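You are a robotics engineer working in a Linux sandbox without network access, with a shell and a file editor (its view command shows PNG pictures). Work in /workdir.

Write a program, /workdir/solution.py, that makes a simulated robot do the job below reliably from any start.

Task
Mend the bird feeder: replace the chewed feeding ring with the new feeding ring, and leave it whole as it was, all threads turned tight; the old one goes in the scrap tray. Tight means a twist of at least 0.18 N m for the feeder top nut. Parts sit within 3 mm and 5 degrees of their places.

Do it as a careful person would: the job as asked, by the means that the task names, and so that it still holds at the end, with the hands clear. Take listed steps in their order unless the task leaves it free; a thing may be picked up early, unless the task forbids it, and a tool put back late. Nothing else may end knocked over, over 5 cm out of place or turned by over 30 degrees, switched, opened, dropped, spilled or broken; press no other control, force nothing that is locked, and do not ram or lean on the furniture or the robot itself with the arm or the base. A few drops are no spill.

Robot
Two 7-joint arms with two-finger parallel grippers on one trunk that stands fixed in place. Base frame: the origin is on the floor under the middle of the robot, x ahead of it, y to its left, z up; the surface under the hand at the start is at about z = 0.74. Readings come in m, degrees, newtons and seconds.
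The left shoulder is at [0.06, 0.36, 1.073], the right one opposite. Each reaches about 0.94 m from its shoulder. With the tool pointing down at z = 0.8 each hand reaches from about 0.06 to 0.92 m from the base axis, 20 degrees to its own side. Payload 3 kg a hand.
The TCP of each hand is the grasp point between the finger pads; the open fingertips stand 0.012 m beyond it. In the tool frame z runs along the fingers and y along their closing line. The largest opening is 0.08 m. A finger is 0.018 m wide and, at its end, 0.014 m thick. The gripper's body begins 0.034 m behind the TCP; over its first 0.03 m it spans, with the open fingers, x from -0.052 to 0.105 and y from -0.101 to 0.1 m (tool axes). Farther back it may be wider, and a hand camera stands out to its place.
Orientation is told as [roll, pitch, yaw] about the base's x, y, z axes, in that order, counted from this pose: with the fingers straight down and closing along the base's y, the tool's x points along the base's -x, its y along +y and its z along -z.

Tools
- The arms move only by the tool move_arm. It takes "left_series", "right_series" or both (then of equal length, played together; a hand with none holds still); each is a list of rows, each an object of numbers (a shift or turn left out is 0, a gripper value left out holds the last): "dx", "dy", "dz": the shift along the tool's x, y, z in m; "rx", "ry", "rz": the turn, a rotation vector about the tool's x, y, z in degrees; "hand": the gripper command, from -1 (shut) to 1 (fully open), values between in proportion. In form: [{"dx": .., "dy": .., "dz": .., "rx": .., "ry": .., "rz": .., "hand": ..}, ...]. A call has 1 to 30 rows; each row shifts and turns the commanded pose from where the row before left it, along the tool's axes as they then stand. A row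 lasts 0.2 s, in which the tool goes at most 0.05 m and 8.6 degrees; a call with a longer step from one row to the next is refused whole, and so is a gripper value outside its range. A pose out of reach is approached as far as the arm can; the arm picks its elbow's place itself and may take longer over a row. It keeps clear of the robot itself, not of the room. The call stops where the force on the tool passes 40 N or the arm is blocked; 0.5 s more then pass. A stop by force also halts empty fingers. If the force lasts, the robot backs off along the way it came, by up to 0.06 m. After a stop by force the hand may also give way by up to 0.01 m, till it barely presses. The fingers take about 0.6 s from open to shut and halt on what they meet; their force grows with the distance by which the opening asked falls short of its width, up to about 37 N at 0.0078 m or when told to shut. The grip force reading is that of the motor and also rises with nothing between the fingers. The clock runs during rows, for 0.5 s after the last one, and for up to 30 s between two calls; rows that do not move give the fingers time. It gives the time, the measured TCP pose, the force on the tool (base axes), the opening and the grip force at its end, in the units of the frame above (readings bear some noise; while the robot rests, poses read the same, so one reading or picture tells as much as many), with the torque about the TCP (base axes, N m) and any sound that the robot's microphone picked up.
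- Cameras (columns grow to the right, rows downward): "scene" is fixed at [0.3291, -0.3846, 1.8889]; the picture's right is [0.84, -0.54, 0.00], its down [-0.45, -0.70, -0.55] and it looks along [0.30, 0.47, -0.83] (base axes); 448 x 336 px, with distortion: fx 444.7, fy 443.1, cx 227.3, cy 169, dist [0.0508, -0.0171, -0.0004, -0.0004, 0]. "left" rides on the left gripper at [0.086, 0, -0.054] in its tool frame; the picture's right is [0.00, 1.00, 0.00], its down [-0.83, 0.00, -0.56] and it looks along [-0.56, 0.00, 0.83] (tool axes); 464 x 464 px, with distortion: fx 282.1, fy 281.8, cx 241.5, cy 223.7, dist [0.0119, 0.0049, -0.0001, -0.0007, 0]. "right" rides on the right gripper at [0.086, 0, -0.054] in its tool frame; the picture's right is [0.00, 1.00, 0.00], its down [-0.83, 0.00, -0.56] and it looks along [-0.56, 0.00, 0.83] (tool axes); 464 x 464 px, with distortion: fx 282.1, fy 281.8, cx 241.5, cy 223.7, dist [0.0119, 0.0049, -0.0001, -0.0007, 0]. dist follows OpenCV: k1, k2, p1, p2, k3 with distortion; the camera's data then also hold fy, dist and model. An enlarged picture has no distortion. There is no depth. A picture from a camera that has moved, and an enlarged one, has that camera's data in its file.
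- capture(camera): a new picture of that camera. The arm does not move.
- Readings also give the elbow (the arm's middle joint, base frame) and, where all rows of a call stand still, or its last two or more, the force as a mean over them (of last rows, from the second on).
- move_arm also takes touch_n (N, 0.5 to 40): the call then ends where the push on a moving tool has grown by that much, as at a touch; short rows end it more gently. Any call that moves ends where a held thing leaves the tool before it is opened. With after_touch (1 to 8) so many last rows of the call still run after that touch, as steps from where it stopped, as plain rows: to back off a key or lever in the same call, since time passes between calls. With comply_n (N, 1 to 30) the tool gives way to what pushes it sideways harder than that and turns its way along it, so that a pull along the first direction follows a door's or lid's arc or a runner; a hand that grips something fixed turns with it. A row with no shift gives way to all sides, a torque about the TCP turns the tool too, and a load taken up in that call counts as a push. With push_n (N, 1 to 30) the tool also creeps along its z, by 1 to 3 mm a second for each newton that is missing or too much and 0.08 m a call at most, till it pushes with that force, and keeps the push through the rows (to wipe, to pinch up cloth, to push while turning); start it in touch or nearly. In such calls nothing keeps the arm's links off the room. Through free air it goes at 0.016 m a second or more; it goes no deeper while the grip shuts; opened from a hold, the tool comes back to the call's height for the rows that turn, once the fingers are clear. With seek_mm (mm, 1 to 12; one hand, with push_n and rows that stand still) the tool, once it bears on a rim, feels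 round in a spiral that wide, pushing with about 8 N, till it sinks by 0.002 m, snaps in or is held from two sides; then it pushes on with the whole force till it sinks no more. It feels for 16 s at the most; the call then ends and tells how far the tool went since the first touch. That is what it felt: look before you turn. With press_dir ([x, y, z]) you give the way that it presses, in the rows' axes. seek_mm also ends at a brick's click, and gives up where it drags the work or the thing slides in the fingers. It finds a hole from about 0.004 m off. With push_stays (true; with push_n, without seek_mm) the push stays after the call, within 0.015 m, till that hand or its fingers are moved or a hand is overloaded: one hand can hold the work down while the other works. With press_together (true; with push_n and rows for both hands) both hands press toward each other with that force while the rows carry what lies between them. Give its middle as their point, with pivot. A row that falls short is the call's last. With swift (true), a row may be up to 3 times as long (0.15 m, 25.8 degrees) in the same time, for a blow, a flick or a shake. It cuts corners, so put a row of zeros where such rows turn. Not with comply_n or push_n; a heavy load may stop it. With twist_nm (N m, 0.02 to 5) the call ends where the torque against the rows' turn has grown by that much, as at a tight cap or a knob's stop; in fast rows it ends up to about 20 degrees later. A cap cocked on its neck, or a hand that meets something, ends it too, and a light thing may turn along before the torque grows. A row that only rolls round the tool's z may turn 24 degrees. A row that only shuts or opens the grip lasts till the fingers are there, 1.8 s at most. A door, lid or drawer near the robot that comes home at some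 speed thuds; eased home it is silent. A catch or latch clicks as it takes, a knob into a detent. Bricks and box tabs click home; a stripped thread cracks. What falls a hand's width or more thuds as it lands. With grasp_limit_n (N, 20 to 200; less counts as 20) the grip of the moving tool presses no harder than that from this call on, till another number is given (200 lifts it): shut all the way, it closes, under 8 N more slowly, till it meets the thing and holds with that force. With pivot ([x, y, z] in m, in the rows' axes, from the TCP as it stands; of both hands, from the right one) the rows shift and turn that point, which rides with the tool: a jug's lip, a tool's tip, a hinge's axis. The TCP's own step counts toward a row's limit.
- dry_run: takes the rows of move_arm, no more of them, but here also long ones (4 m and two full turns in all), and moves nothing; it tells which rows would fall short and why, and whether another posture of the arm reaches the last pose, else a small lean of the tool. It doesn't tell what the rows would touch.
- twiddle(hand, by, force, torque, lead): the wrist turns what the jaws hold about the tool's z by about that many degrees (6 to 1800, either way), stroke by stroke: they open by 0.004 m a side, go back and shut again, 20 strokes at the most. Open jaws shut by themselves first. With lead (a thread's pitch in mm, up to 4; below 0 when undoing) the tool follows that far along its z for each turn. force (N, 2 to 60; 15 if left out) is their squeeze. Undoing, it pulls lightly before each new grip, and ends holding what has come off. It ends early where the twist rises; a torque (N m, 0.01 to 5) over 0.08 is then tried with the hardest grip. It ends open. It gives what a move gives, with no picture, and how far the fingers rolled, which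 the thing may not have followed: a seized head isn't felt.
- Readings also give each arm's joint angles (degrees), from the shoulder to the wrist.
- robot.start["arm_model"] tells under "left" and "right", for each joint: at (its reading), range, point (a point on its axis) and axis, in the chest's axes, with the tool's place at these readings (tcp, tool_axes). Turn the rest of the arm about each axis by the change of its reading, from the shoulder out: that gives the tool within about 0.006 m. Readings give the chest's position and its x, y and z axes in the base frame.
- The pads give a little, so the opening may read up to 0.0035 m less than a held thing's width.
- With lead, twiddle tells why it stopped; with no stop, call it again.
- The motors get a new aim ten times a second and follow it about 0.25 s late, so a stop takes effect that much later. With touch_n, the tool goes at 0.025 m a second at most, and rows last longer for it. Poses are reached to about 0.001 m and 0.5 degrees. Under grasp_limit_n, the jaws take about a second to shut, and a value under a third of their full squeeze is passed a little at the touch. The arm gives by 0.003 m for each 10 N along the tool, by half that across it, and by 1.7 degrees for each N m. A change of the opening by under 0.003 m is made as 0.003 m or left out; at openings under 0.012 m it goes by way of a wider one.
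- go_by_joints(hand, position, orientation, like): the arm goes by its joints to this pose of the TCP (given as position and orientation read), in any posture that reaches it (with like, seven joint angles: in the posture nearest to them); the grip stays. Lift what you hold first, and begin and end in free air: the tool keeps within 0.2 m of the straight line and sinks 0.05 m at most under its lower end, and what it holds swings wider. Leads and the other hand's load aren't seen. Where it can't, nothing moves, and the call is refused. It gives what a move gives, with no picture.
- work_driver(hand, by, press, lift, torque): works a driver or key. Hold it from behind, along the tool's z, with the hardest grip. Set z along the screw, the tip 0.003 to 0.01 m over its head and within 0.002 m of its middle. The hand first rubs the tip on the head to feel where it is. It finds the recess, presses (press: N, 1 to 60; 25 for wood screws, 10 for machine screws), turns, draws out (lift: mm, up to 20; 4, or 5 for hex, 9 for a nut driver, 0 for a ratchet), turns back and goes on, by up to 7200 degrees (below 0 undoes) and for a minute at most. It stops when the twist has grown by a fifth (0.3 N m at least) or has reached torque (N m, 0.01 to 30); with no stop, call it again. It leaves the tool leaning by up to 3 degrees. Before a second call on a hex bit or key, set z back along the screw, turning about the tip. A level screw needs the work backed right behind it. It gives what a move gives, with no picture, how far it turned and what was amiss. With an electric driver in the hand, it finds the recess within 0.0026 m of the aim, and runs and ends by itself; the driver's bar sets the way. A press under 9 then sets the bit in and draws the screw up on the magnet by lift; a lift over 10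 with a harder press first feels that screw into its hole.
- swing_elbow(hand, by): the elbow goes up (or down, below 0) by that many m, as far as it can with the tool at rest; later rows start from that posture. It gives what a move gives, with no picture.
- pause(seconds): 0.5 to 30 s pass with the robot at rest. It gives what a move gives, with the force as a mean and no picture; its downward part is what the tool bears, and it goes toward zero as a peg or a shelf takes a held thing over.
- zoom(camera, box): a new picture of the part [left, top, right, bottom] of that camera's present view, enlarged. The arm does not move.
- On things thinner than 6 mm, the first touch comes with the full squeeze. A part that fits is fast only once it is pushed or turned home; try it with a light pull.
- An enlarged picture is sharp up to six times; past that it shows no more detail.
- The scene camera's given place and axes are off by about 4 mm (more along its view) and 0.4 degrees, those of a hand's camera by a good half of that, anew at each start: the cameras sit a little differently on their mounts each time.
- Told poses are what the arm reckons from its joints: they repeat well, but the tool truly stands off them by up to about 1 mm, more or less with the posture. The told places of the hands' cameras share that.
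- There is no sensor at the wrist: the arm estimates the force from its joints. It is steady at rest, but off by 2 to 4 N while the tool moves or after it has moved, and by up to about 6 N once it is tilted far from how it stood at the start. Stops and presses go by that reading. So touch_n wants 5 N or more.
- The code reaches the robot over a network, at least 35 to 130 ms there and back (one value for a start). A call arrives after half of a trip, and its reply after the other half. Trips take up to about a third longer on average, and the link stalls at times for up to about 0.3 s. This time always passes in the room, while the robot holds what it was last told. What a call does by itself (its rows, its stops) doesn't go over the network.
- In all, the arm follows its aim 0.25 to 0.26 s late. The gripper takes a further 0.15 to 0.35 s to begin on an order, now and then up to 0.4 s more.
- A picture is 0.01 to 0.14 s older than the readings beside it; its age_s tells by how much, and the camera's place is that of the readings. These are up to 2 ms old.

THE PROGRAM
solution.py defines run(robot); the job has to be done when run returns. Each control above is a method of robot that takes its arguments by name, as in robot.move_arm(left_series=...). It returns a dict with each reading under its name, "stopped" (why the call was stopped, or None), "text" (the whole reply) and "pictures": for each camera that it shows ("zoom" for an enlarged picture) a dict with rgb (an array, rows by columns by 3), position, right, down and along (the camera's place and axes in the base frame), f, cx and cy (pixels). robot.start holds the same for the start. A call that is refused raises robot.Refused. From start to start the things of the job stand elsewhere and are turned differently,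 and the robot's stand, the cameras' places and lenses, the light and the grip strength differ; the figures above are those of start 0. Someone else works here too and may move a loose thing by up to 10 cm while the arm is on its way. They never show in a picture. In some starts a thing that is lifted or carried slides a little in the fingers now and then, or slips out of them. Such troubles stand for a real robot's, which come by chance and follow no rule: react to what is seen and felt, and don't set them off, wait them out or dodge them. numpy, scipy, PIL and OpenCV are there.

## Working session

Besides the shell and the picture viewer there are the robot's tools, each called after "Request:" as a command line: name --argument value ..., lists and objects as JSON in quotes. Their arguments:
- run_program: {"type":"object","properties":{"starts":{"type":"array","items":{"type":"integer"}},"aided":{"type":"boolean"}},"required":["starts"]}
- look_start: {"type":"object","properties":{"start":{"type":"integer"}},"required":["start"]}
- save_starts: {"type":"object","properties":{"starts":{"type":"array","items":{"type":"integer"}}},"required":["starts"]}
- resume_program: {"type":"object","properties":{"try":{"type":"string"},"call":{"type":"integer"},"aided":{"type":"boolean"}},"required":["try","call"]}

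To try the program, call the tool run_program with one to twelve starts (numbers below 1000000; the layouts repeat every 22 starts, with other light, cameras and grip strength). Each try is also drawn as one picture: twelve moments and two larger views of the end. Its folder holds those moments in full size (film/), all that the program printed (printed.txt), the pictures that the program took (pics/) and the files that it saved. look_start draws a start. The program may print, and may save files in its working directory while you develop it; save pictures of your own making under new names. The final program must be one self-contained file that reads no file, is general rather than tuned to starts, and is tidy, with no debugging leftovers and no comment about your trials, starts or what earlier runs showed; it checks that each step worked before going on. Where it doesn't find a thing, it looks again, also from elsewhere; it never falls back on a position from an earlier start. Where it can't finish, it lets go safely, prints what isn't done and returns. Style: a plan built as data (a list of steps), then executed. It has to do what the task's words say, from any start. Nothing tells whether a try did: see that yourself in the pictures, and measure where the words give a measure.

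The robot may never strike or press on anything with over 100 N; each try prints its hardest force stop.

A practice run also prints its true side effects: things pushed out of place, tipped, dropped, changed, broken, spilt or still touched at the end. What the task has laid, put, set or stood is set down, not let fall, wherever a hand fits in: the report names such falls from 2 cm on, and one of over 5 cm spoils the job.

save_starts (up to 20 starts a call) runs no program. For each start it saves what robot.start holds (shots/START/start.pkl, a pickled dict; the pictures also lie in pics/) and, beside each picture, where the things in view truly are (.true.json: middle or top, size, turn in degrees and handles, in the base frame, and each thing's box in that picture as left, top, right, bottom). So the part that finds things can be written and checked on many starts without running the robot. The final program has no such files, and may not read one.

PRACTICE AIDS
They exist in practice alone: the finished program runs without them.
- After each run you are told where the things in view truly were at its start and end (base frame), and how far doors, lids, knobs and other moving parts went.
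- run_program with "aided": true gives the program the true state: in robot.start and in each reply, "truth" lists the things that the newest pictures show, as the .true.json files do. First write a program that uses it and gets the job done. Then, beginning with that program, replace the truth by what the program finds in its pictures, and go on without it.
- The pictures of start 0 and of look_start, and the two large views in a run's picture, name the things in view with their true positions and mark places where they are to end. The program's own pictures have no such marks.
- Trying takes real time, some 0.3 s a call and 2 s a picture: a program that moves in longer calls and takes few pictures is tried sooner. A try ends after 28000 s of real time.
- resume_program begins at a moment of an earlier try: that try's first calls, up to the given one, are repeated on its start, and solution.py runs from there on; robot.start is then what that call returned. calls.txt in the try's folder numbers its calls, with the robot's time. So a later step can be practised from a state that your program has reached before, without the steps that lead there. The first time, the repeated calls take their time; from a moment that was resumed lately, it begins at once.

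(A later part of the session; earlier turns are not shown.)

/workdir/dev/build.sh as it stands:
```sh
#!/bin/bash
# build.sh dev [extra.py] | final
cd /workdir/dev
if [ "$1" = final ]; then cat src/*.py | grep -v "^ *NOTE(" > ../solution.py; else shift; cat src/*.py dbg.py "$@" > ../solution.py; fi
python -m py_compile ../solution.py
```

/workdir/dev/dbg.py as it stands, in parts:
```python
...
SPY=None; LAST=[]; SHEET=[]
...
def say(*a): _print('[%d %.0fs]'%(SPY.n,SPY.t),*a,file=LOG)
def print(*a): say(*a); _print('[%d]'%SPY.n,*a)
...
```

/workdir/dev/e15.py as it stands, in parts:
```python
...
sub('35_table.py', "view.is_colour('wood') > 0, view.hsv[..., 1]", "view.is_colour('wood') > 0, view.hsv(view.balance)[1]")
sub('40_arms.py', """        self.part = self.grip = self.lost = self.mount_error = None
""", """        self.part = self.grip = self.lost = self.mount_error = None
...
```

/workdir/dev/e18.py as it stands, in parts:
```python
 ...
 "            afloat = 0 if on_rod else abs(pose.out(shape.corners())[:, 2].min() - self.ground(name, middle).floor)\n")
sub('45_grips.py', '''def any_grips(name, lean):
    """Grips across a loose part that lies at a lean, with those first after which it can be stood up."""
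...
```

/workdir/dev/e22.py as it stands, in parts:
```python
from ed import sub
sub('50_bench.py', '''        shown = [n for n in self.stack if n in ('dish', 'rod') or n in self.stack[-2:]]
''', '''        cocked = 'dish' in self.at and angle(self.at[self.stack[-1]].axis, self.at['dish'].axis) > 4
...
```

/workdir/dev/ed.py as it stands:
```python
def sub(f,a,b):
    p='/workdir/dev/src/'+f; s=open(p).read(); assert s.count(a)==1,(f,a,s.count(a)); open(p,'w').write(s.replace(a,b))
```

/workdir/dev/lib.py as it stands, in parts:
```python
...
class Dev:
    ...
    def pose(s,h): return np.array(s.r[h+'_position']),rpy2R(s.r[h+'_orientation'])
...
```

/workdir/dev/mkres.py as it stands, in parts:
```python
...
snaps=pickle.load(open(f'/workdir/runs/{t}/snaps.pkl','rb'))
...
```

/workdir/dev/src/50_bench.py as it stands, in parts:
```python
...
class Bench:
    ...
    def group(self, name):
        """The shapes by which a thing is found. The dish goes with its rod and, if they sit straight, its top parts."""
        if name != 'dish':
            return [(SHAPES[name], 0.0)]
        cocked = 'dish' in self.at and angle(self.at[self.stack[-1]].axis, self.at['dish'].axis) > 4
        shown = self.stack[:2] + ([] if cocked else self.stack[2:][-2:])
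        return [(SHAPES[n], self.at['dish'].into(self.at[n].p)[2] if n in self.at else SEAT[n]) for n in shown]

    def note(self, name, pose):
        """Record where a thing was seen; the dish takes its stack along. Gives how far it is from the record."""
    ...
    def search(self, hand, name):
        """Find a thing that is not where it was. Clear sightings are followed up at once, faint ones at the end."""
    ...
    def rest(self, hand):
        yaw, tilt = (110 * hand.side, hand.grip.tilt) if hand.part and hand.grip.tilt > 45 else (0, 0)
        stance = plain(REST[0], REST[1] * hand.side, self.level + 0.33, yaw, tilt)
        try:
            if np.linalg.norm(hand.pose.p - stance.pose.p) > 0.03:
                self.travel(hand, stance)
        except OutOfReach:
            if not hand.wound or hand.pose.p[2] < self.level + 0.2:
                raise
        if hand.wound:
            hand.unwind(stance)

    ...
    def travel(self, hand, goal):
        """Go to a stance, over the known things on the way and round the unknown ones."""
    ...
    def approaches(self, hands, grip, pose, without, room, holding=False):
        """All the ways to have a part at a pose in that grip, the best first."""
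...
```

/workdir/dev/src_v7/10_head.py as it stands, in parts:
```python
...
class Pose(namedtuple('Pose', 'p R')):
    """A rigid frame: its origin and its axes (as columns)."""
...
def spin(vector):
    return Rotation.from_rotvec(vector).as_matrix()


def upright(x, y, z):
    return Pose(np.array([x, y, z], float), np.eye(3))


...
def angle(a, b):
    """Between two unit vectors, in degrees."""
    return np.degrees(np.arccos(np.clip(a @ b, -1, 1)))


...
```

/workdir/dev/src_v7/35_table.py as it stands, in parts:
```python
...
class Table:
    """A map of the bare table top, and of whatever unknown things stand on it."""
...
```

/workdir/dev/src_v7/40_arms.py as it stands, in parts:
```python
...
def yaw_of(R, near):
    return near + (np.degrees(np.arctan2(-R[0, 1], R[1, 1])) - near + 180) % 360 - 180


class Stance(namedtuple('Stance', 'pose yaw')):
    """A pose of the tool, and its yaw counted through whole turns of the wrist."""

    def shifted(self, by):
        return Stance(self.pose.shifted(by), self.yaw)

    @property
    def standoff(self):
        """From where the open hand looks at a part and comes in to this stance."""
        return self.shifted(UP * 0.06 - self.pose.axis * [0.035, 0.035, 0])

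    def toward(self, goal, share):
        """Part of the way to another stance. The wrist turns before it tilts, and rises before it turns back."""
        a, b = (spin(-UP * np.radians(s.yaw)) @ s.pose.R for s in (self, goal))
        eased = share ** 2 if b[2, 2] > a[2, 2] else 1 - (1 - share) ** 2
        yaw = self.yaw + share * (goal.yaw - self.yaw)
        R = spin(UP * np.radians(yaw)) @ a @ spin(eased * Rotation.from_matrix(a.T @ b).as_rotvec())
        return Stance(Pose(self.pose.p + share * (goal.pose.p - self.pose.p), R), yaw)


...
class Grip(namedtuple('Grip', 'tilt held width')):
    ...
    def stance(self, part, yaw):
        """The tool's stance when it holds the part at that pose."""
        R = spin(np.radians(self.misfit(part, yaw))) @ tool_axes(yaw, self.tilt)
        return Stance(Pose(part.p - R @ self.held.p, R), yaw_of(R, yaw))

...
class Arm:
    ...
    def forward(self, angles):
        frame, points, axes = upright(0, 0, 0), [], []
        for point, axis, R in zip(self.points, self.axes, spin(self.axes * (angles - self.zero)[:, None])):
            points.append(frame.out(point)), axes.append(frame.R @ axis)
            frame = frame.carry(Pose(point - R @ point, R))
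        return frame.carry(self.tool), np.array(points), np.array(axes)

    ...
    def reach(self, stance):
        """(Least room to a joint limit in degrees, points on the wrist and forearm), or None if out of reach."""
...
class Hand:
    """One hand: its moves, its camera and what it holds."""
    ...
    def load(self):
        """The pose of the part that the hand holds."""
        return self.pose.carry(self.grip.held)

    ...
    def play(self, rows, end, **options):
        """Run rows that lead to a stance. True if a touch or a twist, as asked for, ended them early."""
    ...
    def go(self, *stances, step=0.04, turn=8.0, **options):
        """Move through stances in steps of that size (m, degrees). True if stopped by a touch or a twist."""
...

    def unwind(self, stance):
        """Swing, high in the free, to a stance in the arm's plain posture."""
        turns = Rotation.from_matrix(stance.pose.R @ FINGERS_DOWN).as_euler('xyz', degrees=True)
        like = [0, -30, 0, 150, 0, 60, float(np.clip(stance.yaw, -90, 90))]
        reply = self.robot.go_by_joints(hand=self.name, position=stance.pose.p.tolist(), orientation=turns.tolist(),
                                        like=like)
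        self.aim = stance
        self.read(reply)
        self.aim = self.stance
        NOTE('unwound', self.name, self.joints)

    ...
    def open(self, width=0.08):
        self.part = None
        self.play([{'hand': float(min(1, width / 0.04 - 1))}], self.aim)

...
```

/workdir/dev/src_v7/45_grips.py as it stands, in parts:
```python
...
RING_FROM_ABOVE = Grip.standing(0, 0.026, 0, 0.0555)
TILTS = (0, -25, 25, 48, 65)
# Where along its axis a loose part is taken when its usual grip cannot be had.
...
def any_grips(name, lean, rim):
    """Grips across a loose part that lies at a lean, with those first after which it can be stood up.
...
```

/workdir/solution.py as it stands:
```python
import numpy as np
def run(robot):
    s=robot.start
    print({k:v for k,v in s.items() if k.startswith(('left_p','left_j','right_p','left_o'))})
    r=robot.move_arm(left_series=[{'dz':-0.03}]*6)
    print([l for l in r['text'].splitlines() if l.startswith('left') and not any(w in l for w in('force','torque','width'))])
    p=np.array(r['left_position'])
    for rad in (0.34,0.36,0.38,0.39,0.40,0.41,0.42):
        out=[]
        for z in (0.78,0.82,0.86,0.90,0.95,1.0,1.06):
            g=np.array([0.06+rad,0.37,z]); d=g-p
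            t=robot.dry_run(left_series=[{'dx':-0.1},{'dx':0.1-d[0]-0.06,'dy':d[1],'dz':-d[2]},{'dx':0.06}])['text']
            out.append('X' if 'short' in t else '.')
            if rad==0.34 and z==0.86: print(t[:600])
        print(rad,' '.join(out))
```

```bash
cd /workdir; python - <<'E'
import glob,re,numpy as np
rows=[]
for f in sorted(glob.glob('runs/0[4-7]*/log.txt')):
    step=''
    for l in open(f):
        if 'STEP' in l: step=l.split('STEP')[1].split('cpu')[0]
        m=re.search(r'joints (\w+) \[(.*?)\] \[(.*?)\]',l)
        if m:
            lo,hi=(np.array(m.group(k).split(),float) for k in (2,3)); rows.append((lo[5],f[5:-8],step,m.group(1),lo,hi))
print(len(rows),len({r[1] for r in rows}))
for r in sorted(rows,key=lambda r:r[0])[:26]: print(r[1],r[2],r[3],r[4],r[5])
E
cd dev; ./build.sh final; cd ..; cat > /tmp/t1.py <<'E'
import sys; sys.path.insert(0,'/workdir')
import pickle,glob,types,numpy as np, solution as S
st=pickle.load(open('/workdir/shots/189/start.pkl','rb'))
r=types.SimpleNamespace(start=st,Refused=KeyError)
for low in (-33,0):
    j=S.Job(r); j.table=S.Table.__new__(S.Table); t=j.table; t.level=.74; t.to_unknown=np.ones(t.CELLS)
    for h in j.hands: h.arm.low[5]=np.radians(low)
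    j.stack=['dish','rod','new ring','tube','collar']; j.note('dish',S.upright(.534,.207,.74))
    for xy in ((.383,.354),(.35,.36),(.40,.40),(.42,.36)):
        j.at['roof']=S.upright(*xy,.74)
        print(low,xy,[(g.tilt,[(int(w.stance.yaw),int(w.hand.arm.reach(w.stance)[0])) for w in j.approaches(j.hands,g,j.at['roof'],['roof'],.003)][:6]) for g in S.any_grips('roof',0,0)])
E
python /tmp/t1.py
```

```text
1616 107
049_start53  get the new ring ready  left [-24. -44. -43. 104. -22. -19. -93.] [ 57.  38.  32. 158.  85.  65.  86.]
057_start141  get the new ring ready  left [-10.   1. -36. 111. -50. -13. -83.] [ 50.  39.   3. 142.  90.  49.  86.]
059_start146  get the new ring ready  left [ -44.   20.  -19.   89.   -9.   -7. -108.] [ 14.  54.  23. 133.  64.  69.  66.]
068_start181  put the nut aside  right [  34.  -69. -134.   51.  -52.   -6.  -52.] [164.  51.  -5. 154.  79.  87. 119.]
069_start184  take the chewed ring off  left [ 128.  -88. -117.  107.    9.   -5.   73.] [ 162.  -63. -105.  120.   14.   19.   87.]
057_start136  put the new ring on  left [-78.  42. -13.  25. -37.   0.   2.] [-16.  84.  76. 136.  62. 119.  81.]
056_start119  get the new ring ready  left [-15.   1. -26. 105. -68.   2. -77.] [ 44.  42.   2. 139.  92.  44.  93.]
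054_start115  get the new ring ready  left [ -97.    2.  -37.  113.  -33.    3. -107.] [ 34.  51.  86. 141.  72.  68.  55.]
058_start150  put the tube on  left [ -19.   12.  -36.   98.    2.    4. -112.] [ 30.  48.   5. 147. 138.  84.  74.]
049_start49  put the nut aside  left [ 26.  10. -11. 152.   8.   6.   8.] [ 31.  22.  -4. 155.  14.  15.  13.]
049_start49  take the collar off  left [ 17.   7. -21. 126.   1.   6. -13.] [ 27.  20.  -7. 159.  23.  48.  10.]
049_start58  take the collar off  left [  2.   8. -21. 115.   6.   6. -30.] [ 14.  25.  -7. 158.  26.  50.  -5.]
044_start79  put the nut aside  left [ 42.  11. -11. 151.   7.   7.  24.] [ 47.  22.  -4. 154.  14.  16.  29.]
049_start48  screw the nut on tight  left [ -23.   10.  -36.  104.  -14.    7. -200.] [ 43.  27.  30. 155.  25.  52. 103.]
052_start94  put the chewed ring in the scrap tray  right [ 17. -50. -45. 121. -25.   7. -76.] [ 43.  34. -11. 166.  83.  71.  94.]
056_start116  put the chewed ring in the scrap tray  right [ 31. -12. -45. 120.  -7.   7. -75.] [ 42.  34. -10. 166.  82.  40.  95.]
057_start138  put the chewed ring in the scrap tray  right [ 29. -11. -42. 121.  -6.   7. -76.] [ 40.  32.  -8. 166.  83.  41.  95.]
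044_start68  take the collar off  left [ 28.   6. -31. 128.   4.   8. -20.] [ 43.  21. -13. 158.  36.  47.  11.]
044_start79  screw the nut on tight  left [  -6.   -0.  -32.  120.   -5.    8. -203.] [ 52.  23.  23. 153.  22.  46. 108.]
044_start68  put the nut aside  left [ 40.  13. -19. 148.  13.   9.   9.] [ 48.  24.  -9. 151.  24.  18.  17.]
044_start68  put the collar on  left [ 34.   9. -45. 111.  11.   9. -24.] [ 59.  25. -16. 158.  42.  52.   6.]
049_start49  put the collar on  left [ 34.   9. -50. 109.  15.   9. -31.] [ 59.  28. -19. 158.  47.  53.  -1.]
049_start58  put the collar on  left [ 16.   9. -41.  96.  18.   9. -43.] [ 38.  34. -17. 158.  44.  57. -14.]
057_start136  put the roof on  left [-14.   5.   5. 103.  -8.   9.  -3.] [ -5.  24.  16. 156.  -2.  54.  13.]
063_start175  put the chewed ring in the scrap tray  left [ -39.  -46.  -10.  103. -101.    9.  -61.] [ 31.  44.  39. 157.  95.  68. 118.]
046_start74  recover  left [ 35.   7.  -7.  92. -16.  10. -38.] [ 59.  40.  20. 126. 134.  58. 104.]
-33 (0.383, 0.354) [(0, []), (-25, [(-60, 13), (-75, 14), (-90, 16), (90, 9), (-105, 17), (-120, 19)]), (25, [(0, 22), (-15, 22), (15, 21), (-30, 21), (30, 20), (-45, 19)]), (48, [(110, 15), (100, 18), (120, 13), (90, 21), (80, 23)]), (65, [(110, 20), (100, 24), (120, 16), (90, 27), (80, 31)])]
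-33 (0.35, 0.36) [(0, []), (-25, [(-90, 12), (-105, 13), (-120, 14), (-135, 15), (-150, 16), (-165, 16)]), (25, [(0, 16), (-15, 16), (15, 16), (-30, 15), (30, 15), (-45, 14)]), (48, [(110, 11), (100, 14), (90, 16), (80, 19)]), (65, [(110, 16), (100, 20), (90, 24), (80, 27)])]
-33 (0.4, 0.4) [(0, [(0, 9), (-15, 9), (15, 9), (-30, 9), (30, 9), (-45, 10)]), (-25, [(-45, 16), (-60, 17), (-75, 18), (-90, 19), (-105, 21), (-120, 23)]), (25, [(0, 25), (-15, 25), (15, 25), (-30, 23), (30, 25), (-45, 22)]), (48, [(110, 20), (100, 23), (120, 18), (90, 26), (130, 15), (140, 13)]), (65, [(110, 25), (100, 29), (120, 21), (90, 34), (130, 18), (80, 38)])]
-33 (0.42, 0.36) [(0, [(0, 12), (-15, 12), (15, 12), (-30, 12), (30, 12), (-45, 12)]), (-25, [(-30, 20), (-45, 19), (-60, 19), (-75, 20), (-90, 21), (-105, 23)]), (25, [(0, 29), (-15, 28), (15, 28), (-30, 27), (30, 27), (-45, 26)]), (48, [(110, 21), (100, 24), (120, 19), (90, 26), (130, 17), (140, 15)]), (65, [(110, 25), (100, 29), (120, 21), (90, 33), (130, 17), (80, 37)])]
0 (0.383, 0.354) [(0, []), (-25, [(-60, 13), (-75, 14), (-90, 16), (-105, 17), (-120, 19), (-135, 20)]), (25, [(0, 22), (-15, 22), (15, 21), (-30, 21), (30, 20), (-45, 19)]), (48, [(110, 15), (100, 18), (120, 13), (90, 21), (80, 23)]), (65, [(110, 20), (100, 24), (120, 16), (90, 27), (80, 31)])]
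0 (0.35, 0.36) [(0, []), (-25, [(-90, 12), (-105, 13), (-120, 14), (-135, 15), (-150, 16), (-165, 16)]), (25, [(0, 16), (-15, 16), (15, 16), (-30, 15), (30, 15), (-45, 14)]), (48, [(110, 11), (100, 14), (90, 16), (80, 19)]), (65, [(110, 16), (100, 20), (90, 24), (80, 27)])]
0 (0.4, 0.4) [(0, []), (-25, [(-45, 16), (-60, 17), (-75, 18), (-90, 19), (-105, 21), (-120, 23)]), (25, [(0, 25), (-15, 25), (15, 25), (-30, 23), (30, 25), (-45, 22)]), (48, [(110, 20), (100, 23), (120, 18), (90, 26), (130, 15), (140, 13)]), (65, [(110, 25), (100, 29), (120, 21), (90, 34), (130, 18), (80, 38)])]
0 (0.42, 0.36) [(0, []), (-25, [(-30, 19), (-45, 19), (-60, 19), (-75, 20), (-90, 21), (-105, 23)]), (25, [(0, 29), (-15, 28), (15, 28), (-30, 27), (30, 27), (-45, 26)]), (48, [(110, 21), (100, 24), (120, 19), (90, 26), (130, 17), (140, 15)]), (65, [(110, 25), (100, 29), (120, 21), (90, 33), (130, 17), (80, 37)])]
```

```bash
cd /workdir/dev; python - <<'E'
from ed import sub
sub('45_grips.py', "TILTS = (0, -25, 25, 48, 65)", "TILTS = (0, 25, -25, 48, 65)")
sub('40_arms.py', """    @property
    def wound(self):
        \"\"\"Whether the shoulder has wound itself up toward the ends of its joints.\"\"\"
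        return np.abs(self.joints[[0, 2]]).max() > 115
""", """    @property
    def flipped(self):
        \"\"\"Whether the wrist has turned over, so that it bends the way in which it has little play.\"\"\"
        return abs(self.joints[4]) > (90 if self.joints[5] < 0 else 150)

    @property
    def wound(self):
        \"\"\"Whether the shoulder or the wrist has wound itself up toward the ends of its joints.\"\"\"
        return self.flipped or np.abs(self.joints[[0, 2]]).max() > 115
""")
sub('40_arms.py', """    def unwind(self, stance):
""", """    def climb(self):
        \"\"\"Rise by a hand's width, taking the backward bend out of the wrist meanwhile.\"\"\"
        hinge = self.arm.forward(np.radians(self.joints))[2][5]
        R = spin(hinge * np.radians(max(0, -self.joints[5]))) @ self.pose.R
        self.go(Stance(Pose(self.pose.p + UP * 0.1, R), yaw_of(R, self.aim.yaw)), step=0.02)

    def unwind(self, stance):
""")
sub('50_bench.py', """        try:
            if np.linalg.norm(hand.pose.p - stance.pose.p) > 0.03:
                self.travel(hand, stance)
""", """        try:
            while hand.flipped and hand.pose.p[2] < self.level + 0.27:
                hand.climb()
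            if np.linalg.norm(hand.pose.p - stance.pose.p) > 0.03:
                self.travel(hand, stance)
""")
E
python - <<'E'
import pickle
s=pickle.load(open('/workdir/runs/073_start189/snaps.pkl','rb')); print(list(s), [v['n'] for v in s.values()])
E
python mkres.py 073_start189 'put the roof on' 'put the roof on' 
cat > x9.py <<'E'

_restore0=restore
def restore(robot):
    now=robot.start; job=_restore0(robot); robot.n=317
    for h in job.hands:
        h.aim=Stance(h.pose,-30 if h.name=='left' else 0); h.read(now); h.aim=h.stance; say(h.name,h.pose.p,h.stance.yaw,h.joints)
    job.at['roof']=upright(.44,.39,.74)
    return job
_read=Hand.read
def read(self,r):
    _read(self,r)
    if self.name=='left' and SPY.n<330: say('   j',self.pose.p,self.joints,'tilt %.0f'%angle(self.pose.axis,-UP))
Hand.read=read
E
./build.sh dev res.py x9.py
for s in 181 183 189 190; do echo == $s; grep "STEP\|Trouble" ../runs/068_start$s/log.txt | tail -4 | cut -c1-200; done
```

```text
['put the roof on'] [301]
resume 073_start189 call 301 put the roof on
== 181
[83 159s] Trouble: the nut slipped out of the fingers.
[146 306s] STEP take the roof off cpu 57
[164 334s] STEP take the collar off cpu 58
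[182 360s] STEP get the new ring ready cpu 60
== 183
[227 383s] STEP put the collar on cpu 33
[248 417s] STEP put the roof on cpu 34
[269 449s] STEP screw the nut on tight cpu 35
[342 595s] STEP put the chewed ring in the scrap tray cpu 39
== 189
[249 412s] Trouble: the collar slipped out of the fingers.
[279 461s] STEP put the roof on cpu 41
[300 492s] STEP screw the nut on tight cpu 42
[371 635s] STEP put the chewed ring in the scrap tray cpu 46
== 190
[280 476s] STEP put the collar on cpu 49
[300 510s] STEP put the roof on cpu 50
[319 538s] STEP screw the nut on tight cpu 52
[327 551s] Trouble: the nut slipped out of the fingers.
```

Request:
resume_program --try "073_start189" --call 317 --aided true

```text
start 189: the program ran to its end; ended at 583 s after 45 calls; force stops 0; side effects: none; picture: runs/075_start189/film.png
truly, at the start (base frame, m): bird feeder dish middle [0.533, 0.207, 0.821], turned -175.0 degrees; new feeding ring middle [0.671, 0.237, 0.758], turned -116.0 degrees; seed tube middle [0.533, 0.207, 0.816], turned -175.0 degrees; feeder roof middle [0.533, 0.207, 0.868], turned -175.0 degrees; feeder top nut middle [0.533, 0.207, 0.902], turned -175.0 degrees; chewed feeding ring middle [0.533, 0.207, 0.766], turned -175.0 degrees; feeder scrap top [0.6, -0.23, 0.744], turned -90.0 degrees; scrap tray middle [0.6, -0.23, 0.755], turned -90.0 degrees
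truly, at the end (base frame, m): bird feeder dish middle [0.534, 0.207, 0.821], turned -175.0 degrees; new feeding ring middle [0.535, 0.206, 0.766], turned -79.0 degrees; seed tube middle [0.534, 0.207, 0.816], turned -176.0 degrees; feeder roof middle [0.534, 0.207, 0.868], turned -135.0 degrees; feeder top nut middle [0.541, 0.051, 0.752], turned 23.0 degrees; chewed feeding ring middle [0.661, 0.049, 0.758], turned 165.0 degrees; feeder scrap top [0.6, -0.23, 0.744], turned -90.0 degrees; bird feeder leaflet middle [0.872, -0.01, 0.873], turned -96.0 degrees
[325] Trouble: the left arm does not reach.
[336] Trouble: it found no way there; nothing moved.
[361] The feeder is mended and the chewed ring is in the scrap tray.
```

```bash
cd /workdir/runs; d=$(ls -d 07*_start189 | tail -1); echo $d; cut -c1-200 $d/log.txt | head -60
```

```text
075_start189
[0 0s]    j [0.4679 0.3998 1.1122] [ -5.9 -25.8   0.3 138.8   0.2  67.1  -5.7] tilt 0
[301 0s]    j [0.4282 0.3936 0.8398] [ -27.     5.7   29.7  153.   127.     3.  -139.2] tilt 24
[317 0s]    j [0.4282 0.3936 0.8398] [ -27.     5.7   29.7  153.   127.     3.  -139.2] tilt 24
[317 0s] left [0.4282 0.3936 0.8398] -14.699999999999989 [ -27.     5.7   29.7  153.   127.     3.  -139.2]
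[317 0s] right [ 0.3598 -0.4604  1.0696] 0.0 [ 20.5 -52.  -34.4 156.  -27.8  72.7   6.5]
[317 0s] STEP put the roof on cpu 0
[317 0s]  way roof left tilt 0 yaw 0 lean 0 lands 0
[318 515s]    j [0.4401 0.3895 0.8389] [ -26.8   25.2   28.1  126.7  158.   -32.8 -162.1] tilt 0
[319 515s]  seen roof [0.4401 0.3899 0.7403] lean 0.1 0.87/0.97 err [-0.9  0.9  0.3] tilt 0 yaw -132.0
[320 517s]    j [0.4391 0.3896 0.8089] [ -26.1   29.2   28.2  127.1  152.1  -29.8 -156.2] tilt 0
[321 519s]    j [0.4403 0.3897 0.7785] [ -22.8   33.1   25.3  126.3  148.6  -26.8 -152.5] tilt 0
[321 519s]   mv l [0.4403 0.3897 0.7785] yaw 0 d [-0.7 -0.5 -0. ] F [-0.5  0.4 -0.7] T [ 0.09 -0.3   0.03] w 0.0796 {'touch_n': 9} 
[322 521s]    j [0.4403 0.3897 0.7785] [ -22.9   33.1   25.4  126.3  148.6  -26.8 -152.6] tilt 0
[323 522s]    j [0.4404 0.3897 0.7909] [ -24.6   31.7   27.1  126.6  149.4  -28.2 -153.5] tilt 0
[323 522s]   mv l [0.4404 0.3897 0.7909] yaw 0 d [-0.6 -0.5  0.4] F [-0.1  0.6 -1.4] T [-0.08 -0.15 -0.04] w 0.0238 {'touch_n': 12} 
[324 522s]  held roof off [0.6 0.1 0.5] tilt 0.4 0.88/1.00 err [-0.2  0.8 -0.1] tilt 0 yaw -135.0
[325 524s]    j [0.4396 0.3894 0.8489] [ -23.1   22.7   22.9  126.8  164.1  -32.7 -168.3] tilt 0
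[325 524s]   mv l [0.4396 0.3894 0.8489] yaw 0 d [-172.7  181.8 -113.5] F [-0.8 -0.1 -2.2] T [-0.03 -0.28  0.06] w 0.0238  
[325 524s] Trouble: the left arm does not reach.
[325 524s]  spot roof [0.44 0.39 0.74]
[326 526s]    j [0.4396 0.3899 0.8083] [ -24.3   29.    26.   126.7  154.1  -29.4 -158.6] tilt 0
[327 526s]  held roof off [ 0.2 -0.1  0.1] tilt 0.0 0.85/1.00 err [-0.9  1.   0.5] tilt 0 yaw -135.0
[328 528s]    j [0.44   0.3903 0.7866] [ -23.7   32.1   25.9  126.5  149.6  -27.5 -153.7] tilt 0
[328 528s]   mv l [0.44   0.3903 0.7866] yaw 0 d [0.6 0.3 0.1] F [-0.7  0.2 -0.8] T [ 0.06 -0.26  0.05] w 0.0238 {'touch_n': 8} 
[329 530s]    j [0.44   0.3898 0.7782] [ -22.8   33.    25.2  126.4  148.7  -26.6 -152.5] tilt 0
[329 530s]   mv l [0.44   0.3898 0.7782] yaw 0 d [ 0.6 -0.2  8.9] F [0.2 0.2 0.2] T [-0.16 -0.19 -0.02] w 0.0238 {'touch_n': 6} stopped in row 6 (left hand): TOUCH; the commanded pose now lies on the 
[329 530s]  lowered roof -0.1
[333 534s]  seen roof [0.4405 0.3895 0.7403] lean 0.2 0.88/0.99 err [-0.6  0.6  0.3] tilt 0 yaw -135.0
[333 534s]  way roof left tilt 0 yaw 0 lean 0 lands 0
[336 540s]   mv l [0.4218 0.4046 1.0438] yaw -2 d [ 61.8 -55.4 -26.2] F [ 0.2 -1.2  0.7] T [ 0.16 -0.12  0.26] w 0.08  
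[336 540s] Trouble: it found no way there; nothing moved.
[337 541s]   mv l [0.421  0.4053 1.0428] yaw -2 d [ 61.  -54.7 -27.2] F [ 0.3 -1.3  1. ] T [ 0.15 -0.07  0.25] w 0.08  
[338 549s] unwound left [ -9.1 -43.6  -8.6 157.4  -6.6  66.  -12.8]
[338 549s]  way roof left tilt 0 yaw 0 lean 0 lands 0
[340 551s]  seen roof [0.4397 0.3897 0.7404] lean 0.1 0.88/0.98 err [-1.3  0.8  0.4] tilt 0 yaw -135.0
[342 554s]   mv l [0.4394 0.3897 0.7794] yaw 0 d [ 0.7 -0.6  0.9] F [-1.1  0.4 -0.9] T [ 0.13 -0.37 -0.01] w 0.08 {'touch_n': 9} 
[344 558s]   mv l [0.4388 0.3896 0.7914] yaw 0 d [ 0.1 -0.7  0.9] F [-1.3  0.7 -2.1] T [ 0.08 -0.28 -0.04] w 0.0238 {'touch_n': 12} 
[345 558s]  held roof off [ 0.6  0.  -0.5] tilt 0.2 0.88/1.00 err [-1.7  0.6  0.4] tilt 0 yaw -135.0
[347 563s]  held roof off [0.1 0.1 0.1] tilt 0.1 0.88/0.98 err [-0.7  0.8  0.3] tilt 0 yaw -135.0
[348 563s]  seen tip [0.5335 0.2083 0.9   ] lean 0.0 0.72/1.00 err [-0.5  1.3  0.4] tilt 0 yaw -175.0
[350 566s]   mv l [0.5323 0.2082 0.9519] yaw -0 d [-0.3  0.8  0.3] F [-1.   0.1 -1.5] T [ 0.07 -0.22 -0.03] w 0.0238 {'touch_n': 9} 
[356 577s]   mv l [0.5323 0.2081 0.8942] yaw 0 d [-0.7  0.3  0.6] F [-1.4  0.8 -1.3] T [-0.08 -0.3   0.05] w 0.0238 {'touch_n': 9} 
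[357 579s]   mv l [0.5323 0.2083 0.8854] yaw 0 d [-0.7  0.5  9.3] F [-0.5  0.4  0.3] T [ 0.1  -0.33  0.05] w 0.0238 {'touch_n': 7} stopped in row 8 (left hand): TOUCH; the commanded pose now lies on t
[357 579s]  lowered roof -0.3
[361 583s]  seen roof [0.533  0.2081 0.8462] lean 0.2 0.84/1.00 err [-1.   1.2  0.2] tilt 0 yaw -135.0
[361 583s]  seated roof [-0.5 -0.3 -0.5] 0.0
[361 583s] The feeder is mended and the chewed ring is in the scrap tray.
```

```bash
cd /workdir/runs; ls 067_start190/pics | head -4; ls 067_start190/pics/*.png | wc -l; python - <<'E'
import json,glob,re,numpy as np
for t in ('067_start190','066_start183'):
    calls=[l.split() for l in open(t+'/calls.txt')]
    print(t,''.join(('m' if c[3]=='move_arm' else c[3][0].upper())+(f'[{c[0]}]' if int(c[0])%20==0 else '') for c in calls))
E
grep -n "Trouble\|force on the tool passed\|blocked" 068_start190/log.txt 068_start183/log.txt 068_start181/log.txt 068_start189/log.txt | cut -c1-260; grep -A46 "STEP get the new ring ready" 068_start190/log.txt | cut -c1-210
```

```text
000_left.json
000_left.png
000_right.json
000_right.png
101
067_start190 mmmmCmCmCmCmmCmCmCmC[20]mCmZmZmZmZmZmZmmmmZm[40]mmmmmmmmmmmZCmZmZmZm[60]mmmZmmmmmmmmmmmmmmmm[80]Zmmmmmmmmmmmmmmmmmmm[100]ZmmmmmmZmZmmmmmZmZmZ[120]mmmmmZmZmmmmmZmZmZmm[140]mmmZmZmmmmmZmZmZmZmZ[160]CmmZmZmZmZmZmZmmmmmZ[180]mZmmmmmZmZmZmmmmmZmZ[200]mmmmmZmZmmmmZmZZmmmm[220]mmmmmmmmZmZmmmmZmZZm[240]mmmmmmmmZmZmmmmZmZZm[260]mmmmmmmmmmZmZmmmmZmZ[280]ZmmmmmmmmmZmZmmmmZmZ[300]ZmmmmmmmZmmmmmmmmmmm[320]ZmmmmmmmmmmmZmmmmmZm[340]mmmmmZmmmmmmmmmmmZmm[360]mZmZmZmZmZmmmmZmZmZm[380]mmmmZmmZZZm
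066_start183 mmmmCmCmCmCmmCmCmCmC[20]mCmZmZmZmZmZmZmmmmZm[40]mmmmmmmmmmmmmmmmZmmm[60]mmmmmmmmmmmmZmmmmmZm[80]ZmmmmmZmZmZmmmmmZmZm[100]mmmmZmZmZmmmmmZmZmmm[120]mmZmZmZmmmmmZmZmmmmm[140]mZmmmmZmZmmmZmmmmmZm[160]ZmmmmZmZmmmmmZmZmZmm[180]mmmZmZmmmmmZmZmmmmZm[200]ZZmmmmmmmmmmmmmZmZmZ[220]mmmmmmmmZmZmmmmZmZZm[240]mmmmmmmmmmmmmmmmZmZm[260]mmmZmZZmmmmmmmmmZmZm[280]mmmZmZZmmmmmmmmmZmZm[300]mmmZmZZmmmmmZmZmmmZm[320]mmmmmmmmmZmmmmmZmmmm[340]mZmmmmmZmmmmmmmmmmmm[360]ZmmmmmmmmmmmmmmmZmmm[380]ZmZmZmZmZmmmmZmZmZmm[400]mmmZmmZZZm
068_start190/log.txt:18:[53 97s] Trouble: the fingers did not get the nut.
068_start190/log.txt:202:[327 551s] Trouble: the nut slipped out of the fingers.
068_start181/log.txt:28:[83 159s] Trouble: the nut slipped out of the fingers.
068_start189/log.txt:158:[249 412s] Trouble: the collar slipped out of the fingers.
[152 257s] STEP get the new ring ready cpu 25
[161 271s]  sighted new ring ('0.82', array([0.5914, 0.4356, 0.753 ]), 'lean 22', 'err [-1.  -2.8 -5.3] tilt 25 yaw -81.0')
[169 294s] exam new ring left cam [-0.3 -0.2 -1.7] [0.5942 0.4381 0.7595] axis [-0.2558  0.3406  0.9047] lean 25.2 [('25', 0.78, 0.87), ('155', 0.66, 0.73)] err [0.6 0.2 0.8] tilt 25 yaw -81.0
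[169 294s]  way new ring left tilt 0 yaw 62 lean 25 lands 0
[171 303s]  seen new ring [0.5941 0.4384 0.7592] lean 25.2 0.81/0.66 err [0.4 0.5 0.5] tilt 25 yaw -81.0
[173 306s]   mv l [0.5877 0.4474 0.7832] yaw 64 d [-0.4  0.5  1.5] F [ 0.5 -0.6 -0.9] T [ 0.12  0.14 -0.06] w 0.0796 {'touch_n': 9} 
[174 308s]   mv l [0.5877 0.4481 0.7847] yaw 64 d [-0.4  1.2  3. ] F [-0.9  0.7  2.9] T [ 0.16  0.25 -0.05] w 0.0558  
[175 310s]   pull 8 slack 2.9 F [-0.1  0.2 -1.4] w 0.0562 [0.586, 0.444, 0.783] 28 [0.599, 0.351, 0.821] 0 -65.0
[176 311s]   pull 13 slack 2.9 F [ 0.7 -0.6 -1.8] w 0.0562 [0.585, 0.448, 0.789] 28 [0.599, 0.351, 0.821] 0 -65.0
[177 312s]   pull 18 slack 2.9 F [ 1.  -0.5 -1.4] w 0.0562 [0.584, 0.449, 0.793] 28 [0.599, 0.351, 0.821] 0 -65.0
[178 312s]  held new ring off [-2.6 -0.8 -1.3] tilt 2.1 0.47/0.81 0.48/0.71 0.32/0.85 err [ 1.1  0.5 -0.2] tilt 28 yaw -84.0
[178 312s]  held new ring off [-4.8 -0.6 -0.4] tilt 7.1 0.67/0.82 err [0.6 0.3 0.6] tilt 28 yaw -84.0
[178 312s]  spot new ring [0.56   0.53   0.7409]
[180 317s]  held new ring off [1.2 0.5 0.1] tilt 1.7 0.68/0.86 err [0.6 0.2 0.5] tilt 2 yaw -142.0
[181 319s]   mv l [0.5605 0.53   0.7755] yaw -0 d [-0.7  0.6 -0.8] F [ 0.3 -0.4  0.2] T [0.21 0.1  0.1 ] w 0.0562 {'touch_n': 8} 
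[182 321s]   mv l [0.5612 0.5293 0.767 ] yaw -0 d [ 0.  -0.1  7.6] F [ 0.  -0.3 -0.1] T [0.01 0.14 0.02] w 0.0562 {'touch_n': 6} stopped in row 8 (left hand): TOUCH; the commanded pose now lies on the row's lin
[182 321s]  lowered new ring -0.7
[186 325s]  seen new ring [0.5601 0.5296 0.7404] lean 0.0 0.88/0.83 err [ 1.1 -0.4  0.4] tilt 0 yaw -143.0
[186 325s]   joints left [ -18.   12.  -23.  112.   -3.   14. -111.] [ 12.  30.   6. 135.  68.  71.  59.]
[186 325s] STEP take the tube off cpu 39
[186 325s]  way tube left tilt 65 yaw 110 lean 0 lands 0
[188 331s]  seen dish [0.5983 0.351  0.7416] lean 0.1 0.79/0.69 err [-0.6 -0.   1.2] tilt 0 yaw -65.0
[190 333s]  seen tube [0.5985 0.3509 0.7772] lean 0.1 0.84/1.00 err [ 0.5 -0.1  1.2] tilt 0 yaw -67.0
[192 337s]   mv l [0.5981 0.3545 0.84  ] yaw 110 d [ 0.2  0.7 -0.3] F [ 0.9  0.3 -1.6] T [-0.07  0.09 -0.02] w 0.08 {'touch_n': 9} 
[194 340s]   mv l [0.5983 0.3545 0.8525] yaw 110 d [0.4 0.7 0.2] F [ 1.1  0.7 -2.3] T [-0.05 -0.07 -0.23] w 0.047 {'touch_n': 12} 
[196 343s]  held tube off [ 0.4 -0.3 -0.2] tilt 0.5 0.83/1.00 err [ 0.3 -0.1  0.5] tilt 0 yaw -67.0
[196 343s]  spot tube [0.6    0.09   0.7409]
[198 347s]  held tube off [-0.3  0.4 -0.2] tilt 0.0 0.84/1.00 err [ 0.1 -0.6  0.2] tilt 1 yaw -47.0
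[199 349s]   mv l [0.5974 0.0926 0.8129] yaw 130 d [0.  0.6 0.7] F [ 0.2 -1.3 -0.3] T [0.17 0.03 0.17] w 0.047 {'touch_n': 8} 
[200 351s]   mv l [0.5972 0.0923 0.8041] yaw 130 d [-0.2  0.3  9.3] F [-1.1 -2.   0. ] T [0.2  0.12 0.3 ] w 0.047 {'touch_n': 6} stopped in row 7 (left hand): TOUCH; the commanded pose now lies on the row's lin
[200 351s]  lowered tube -0.4
[204 355s]  seen tube [0.5997 0.0897 0.7406] lean 0.0 0.80/1.00 err [ 0.7 -0.3  0.6] tilt 0 yaw -47.0
[204 355s]   joints left [ -2.  11. -20. 126.  76.  44.  14.] [ 24.  32.  -2. 135. 144.  75.  42.]
[204 355s] STEP take the chewed ring off cpu 40
[204 355s]  way old ring left tilt 65 yaw 120 lean 0 lands 0
[206 358s]  seen dish [0.5991 0.3509 0.7415] lean 0.1 0.82/0.87 err [ 0.2 -0.3  1.1] tilt 0 yaw -65.0
[208 360s]  seen old ring [0.5988 0.3507 0.7484] lean 0.2 0.88/0.79 err [ 0.7 -0.3  0.4] tilt 0 yaw -67.0
[208 360s] ports old ring [np.int64(25)]
[210 364s]   mv l [0.5974 0.3534 0.7844] yaw 120 d [ 0.3 -0.2 -0.1] F [1.2 0.  0.3] T [ 0.1   0.28 -0.05] w 0.08 {'touch_n': 9} 
[212 368s]   mv l [0.597  0.3539 0.7969] yaw 120 d [-0.1  0.3  0.4] F [ 0.4 -0.8 -3.1] T [-0.19  0.09 -0.24] w 0.0556 {'touch_n': 12} 
[214 372s]  held old ring off [ 1.3 -0.3  0.4] tilt 0.4 0.64/0.82 err [-0.   0.4  0.4] tilt 0 yaw -67.0
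[214 372s]  spot old ring [ 0.48   -0.01    0.7409]
[216 376s]  held old ring off [-0.5  0.2 -0.1] tilt 0.3 0.74/0.82 err [-0.2  0.2  0.5] tilt 1 yaw -67.0
[217 379s]   mv l [ 0.478  -0.0078  0.7849] yaw 120 d [-0.6  0.5  0.7] F [ 0.4 -0.8 -1.5] T [0.13 0.22 0.14] w 0.0556 {'touch_n': 8} 
[218 381s]   mv l [ 0.4779 -0.008   0.7764] yaw 120 d [-0.7  0.3  9.3] F [ 1.  -1.1  0.1] T [0.2  0.19 0.12] w 0.0556 {'touch_n': 6} stopped in row 7 (left hand): TOUCH; the commanded pose now lies on the row's
[218 381s]  lowered old ring -0.4
[222 385s]  seen old ring [ 0.4798 -0.0106  0.7403] lean 0.4 0.79/0.86 err [-0.2 -0.5  0.3] tilt 0 yaw -67.0
```

```bash
cd /workdir/runs; sed -n '8,40p' 068_start190/log.txt | cut -c1-230; sed -n '196,206p' 068_start190/log.txt | cut -c1-230; sed -n '38,54p' 067_start190/calls.txt | tr '\n' ';'; echo;  sed -n '134,160p' 066_start183/calls.txt | tr '\n' ';'; echo; sed -n '196,222p' 066_start183/calls.txt | tr '\n' ';'
```

```text
[30 52s] exam roof left cam [-0.3 -0.2 -1.7] [0.6331 0.387  0.8469] axis [ 0.0028 -0.0013  1.    ] lean 0.2 [('0', 0.83, 0.82)] err [0.1 0.  0.9] tilt 0 yaw -72.0
[30 52s]   joints left [   2.    9.  -25.  118.    2.   48. -104.] [ 21.  13. -10. 122.  62.  69.  67.]
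[30 52s] STEP unscrew the nut cpu 15
[32 58s]  seen dish [0.6329 0.387  0.7409] lean 0.2 0.84/0.94 err [ 0.1 -0.9  0.5] tilt 0 yaw -72.0
[34 60s]  seen nut [0.6335 0.3879 0.8909] lean 0.2 0.64/0.94 err [ 0.5 -0.1  0.9] tilt 0 yaw -72.0
[36 64s]   mv l [0.6333 0.3877 0.9044] yaw 0 d [-0.   0.2 -1.2] F [ 0.7  0.6 -0.4] T [-0.02  0.23  0.04] w 0.08 {'touch_n': 9} 
[39 68s]  seen roof [0.6334 0.3862 0.847 ] lean 0.2 0.80/0.89 err [ 0.5 -0.9  1. ] tilt 0 yaw -72.0
[39 68s]  seen nut [0.6339 0.3866 0.8915] lean 0.1 0.75/0.82 0.74/0.84 0.70/0.86 err [ 0.9 -1.4  1.5] tilt 0 yaw -72.0
[42 72s]   mv l [0.6356 0.3886 0.9048] yaw -160 d [ 1.7  2.  -0.8] F [-5.6  2.9 14.7] T [ 0.11  0.06 -0.17] w 0.0254 {'push_n': 15} 
[43 76s]   mv l [0.6354 0.388  0.9073] yaw 110 d [-0.2 -0.6  1.6] F [1.9 2.5 4.7] T [ 0.22  0.11 -0.06] w 0.0254 {'push_n': 4} 
[53 97s] Trouble: the fingers did not get the nut.
[57 106s]  seen dish None None 0.03/0.50 
[58 106s]  sighted dish ('0.75', array([0.5978, 0.3534, 0.7408]), 'lean 0', 'err [0.8 0.3 0.4] tilt 0 yaw -65.0')
[60 109s]  seen dish [0.5984 0.3542 0.7409] lean 0.4 0.80/0.96 err [1.1 0.7 0.5] tilt 0 yaw -65.0
[62 110s]  seen dish [0.597  0.353  0.7406] lean 0.4 0.76/0.97 err [0.6 0.1 0.2] tilt 0 yaw -65.0
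[64 112s]  seen nut [0.5979 0.3529 0.8923] lean 0.3 0.57/0.96 err [ 0.9 -0.   1.3] tilt 0 yaw -24.0
[66 115s]   mv l [0.598  0.3533 0.9069] yaw 0 d [ 0.1  0.8 -0.3] F [ 0.6 -0.1 -1.2] T [0.06 0.13 0.02] w 0.0794 {'touch_n': 9} 
[69 119s]  seen roof [0.5977 0.3528 0.8471] lean 0.2 0.86/0.90 err [ 0.8 -0.3  1.1] tilt 0 yaw -63.0
[69 119s]  seen nut [0.5986 0.3519 0.8932] lean 0.2 0.75/0.81 0.74/0.82 0.73/0.83 err [ 1.5 -1.   2.2] tilt 0 yaw -24.0
[90 160s]  seen roof [0.5985 0.3526 0.8469] lean 0.1 0.83/0.83 err [ 0.5 -0.5  0.9] tilt 0 yaw -63.0
[90 160s]  seen nut [0.5984 0.352  0.8955] lean 0.2 0.72/0.86 0.72/0.85 0.71/0.86 err [0.4 0.1 1.5] tilt 0 yaw 156.0
[106 193s]   mv l [0.5989 0.3522 0.9253] yaw 100 d [ 0.4  0.5 -0.4] F [ 0.5 -0.8 -2.4] T [ 0.16  0.19 -0.18] w 0.0268 {'touch_n': 6} 
[108 194s]  held nut off [ 1.1 -0.4 -0.2] tilt 0.6 0.58/0.54 0.59/0.55 0.59/0.58 err [0.8 0.3 1.5] tilt 0 yaw -26.0
[108 194s]   joints left [ -22.    6.  -30.  120.   -9.   38. -199.] [ 26.  20.  23. 130.  15.  53.  99.]
[108 194s] STEP put the nut aside cpu 21
[108 194s]  spot nut [0.58   0.19   0.7409]
[110 198s]  held nut off [-0.7  0.6  0.5] tilt 0.8 0.52/0.69 0.52/0.69 0.48/0.69 err [-0.  -0.6  1.5] tilt 0 yaw -80.0
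[111 200s]   mv l [0.58   0.1904 0.7627] yaw 45 d [ 0.8  1.3 -0.9] F [ 1.2  0.  -0.8] T [0.06 0.36 0.13] w 0.0268 {'touch_n': 8} 
[112 202s]   mv l [0.5798 0.1902 0.7553] yaw 45 d [0.6 1.1 8.7] F [ 1.2  0.3 -0.1] T [0.05 0.36 0.11] w 0.0268 {'touch_n': 6} stopped in row 7 (left hand): TOUCH; the commanded pose now lies on the row's line, as far along as the 
[112 202s]  lowered nut 0.7
[116 206s]  seen nut [0.5816 0.1905 0.7408] lean 0.5 0.69/1.00 err [ 0.6 -0.4  0.8] tilt 0 yaw -81.0
[116 206s]   joints left [ 18.  25.   0. 125.  -1.  21.  63.] [ 18.  34.   0. 127.  -0.  28.  64.]
[116 206s] STEP take the roof off cpu 21
[319 538s]  way nut left tilt 0 yaw 45 lean 0 lands 0
[321 542s]  seen nut [0.5818 0.1908 0.7409] lean 0.5 0.65/1.00 err [ 0.7 -0.1  0.9] tilt 0 yaw -81.0
[323 545s]   mv l [0.5823 0.1909 0.755 ] yaw 45 d [-0.6  0.7 -0.6] F [-0.3  0.6  0.5] T [0.   0.17 0.06] w 0.08 {'touch_n': 9} 
[325 549s]   mv l [0.5817 0.1909 0.7669] yaw 45 d [-1.2  0.7 -0.7] F [ 0.6  0.6 -1.4] T [-0.03  0.24 -0.14] w 0.0268 {'touch_n': 12} 
[326 549s]  held nut off [ 0.  -0.3 -0.3] tilt 0.3 0.52/0.72 0.52/0.73 0.53/0.82 err [ 0.9 -0.2  0.6] tilt 0 yaw -80.0
[327 551s]   mv l [0.5956 0.2138 0.9095] yaw 39 d [ -83.2 -137.   -30.5] F [0.6 0.7 0.2] T [0.01 0.21 0.12] w 0.0  stopped in row 5 (left hand): the held thing left the tool; 
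[327 551s] Trouble: the nut slipped out of the fingers.
[330 554s]  sighted nut ('0.76', array([0.6584, 0.1185, 0.7411]), 'lean 0', 'err [ 0.3 -0.4  1.1] tilt 0 yaw -71.0')
[338 573s] exam nut left cam [-0.3 -0.2 -1.7] [0.6582 0.1188 0.7411] axis [ 0.0045 -0.0113  0.9999] lean 0.7 [('1', 0.68, 0.68), ('173', 0.25, 0.21)] err [ 0.3 -0.3  1.1] tilt 0 yaw -71.0
[338 573s]  way nut left tilt 0 yaw 0 lean 0 lands 0
[340 582s]  seen nut [0.6588 0.1183 0.7408] lean 0.2 0.64/1.00 err [ 0.8 -0.6  0.8] tilt 0 yaw -71.0
38 66.8 s move_arm;39 66.9 s zoom;40 68.2 s move_arm;41 69.6 s move_arm;42 71.4 s move_arm;43 75.2 s move_arm;44 76.8 s move_arm;45 80.4 s move_arm;46 81.4 s move_arm;47 83.0 s move_arm;48 83.8 s move_arm;49 85.8 s move_arm;50 87.3 s move_arm;51 93.2 s move_arm;52 93.3 s zoom;53 93.7 s capture;54 95.7 s move_arm;
134 241.3 s move_arm;135 241.4 s zoom;136 243.4 s move_arm;137 246.0 s move_arm;138 246.9 s move_arm;139 248.1 s move_arm;140 249.9 s move_arm;141 251.0 s move_arm;142 251.1 s zoom;143 252.7 s move_arm;144 254.8 s move_arm;145 257.0 s move_arm;146 258.6 s move_arm;147 258.6 s zoom;148 260.4 s move_arm;149 260.5 s zoom;150 262.6 s move_arm;151 265.4 s move_arm;152 266.9 s move_arm;153 267.0 s zoom;154 268.6 s move_arm;155 270.9 s move_arm;156 272.1 s move_arm;157 273.9 s move_arm;158 275.1 s move_arm;159 275.2 s zoom;160 276.4 s move_arm;
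196 332.4 s move_arm;197 334.3 s move_arm;198 335.9 s move_arm;199 336.0 s zoom;200 339.6 s move_arm;201 339.7 s zoom;202 339.9 s zoom;203 341.0 s move_arm;204 347.6 s move_arm;205 348.8 s move_arm;206 349.9 s move_arm;207 351.7 s move_arm;208 353.4 s move_arm;209 355.1 s move_arm;210 356.6 s move_arm;211 357.9 s move_arm;212 360.0 s move_arm;213 361.2 s move_arm;214 362.9 s move_arm;215 364.1 s move_arm;216 364.2 s zoom;217 366.8 s move_arm;218 366.9 s zoom;219 368.7 s move_arm;220 368.8 s zoom;221 371.0 s move_arm;222 373.2 s move_arm;
```

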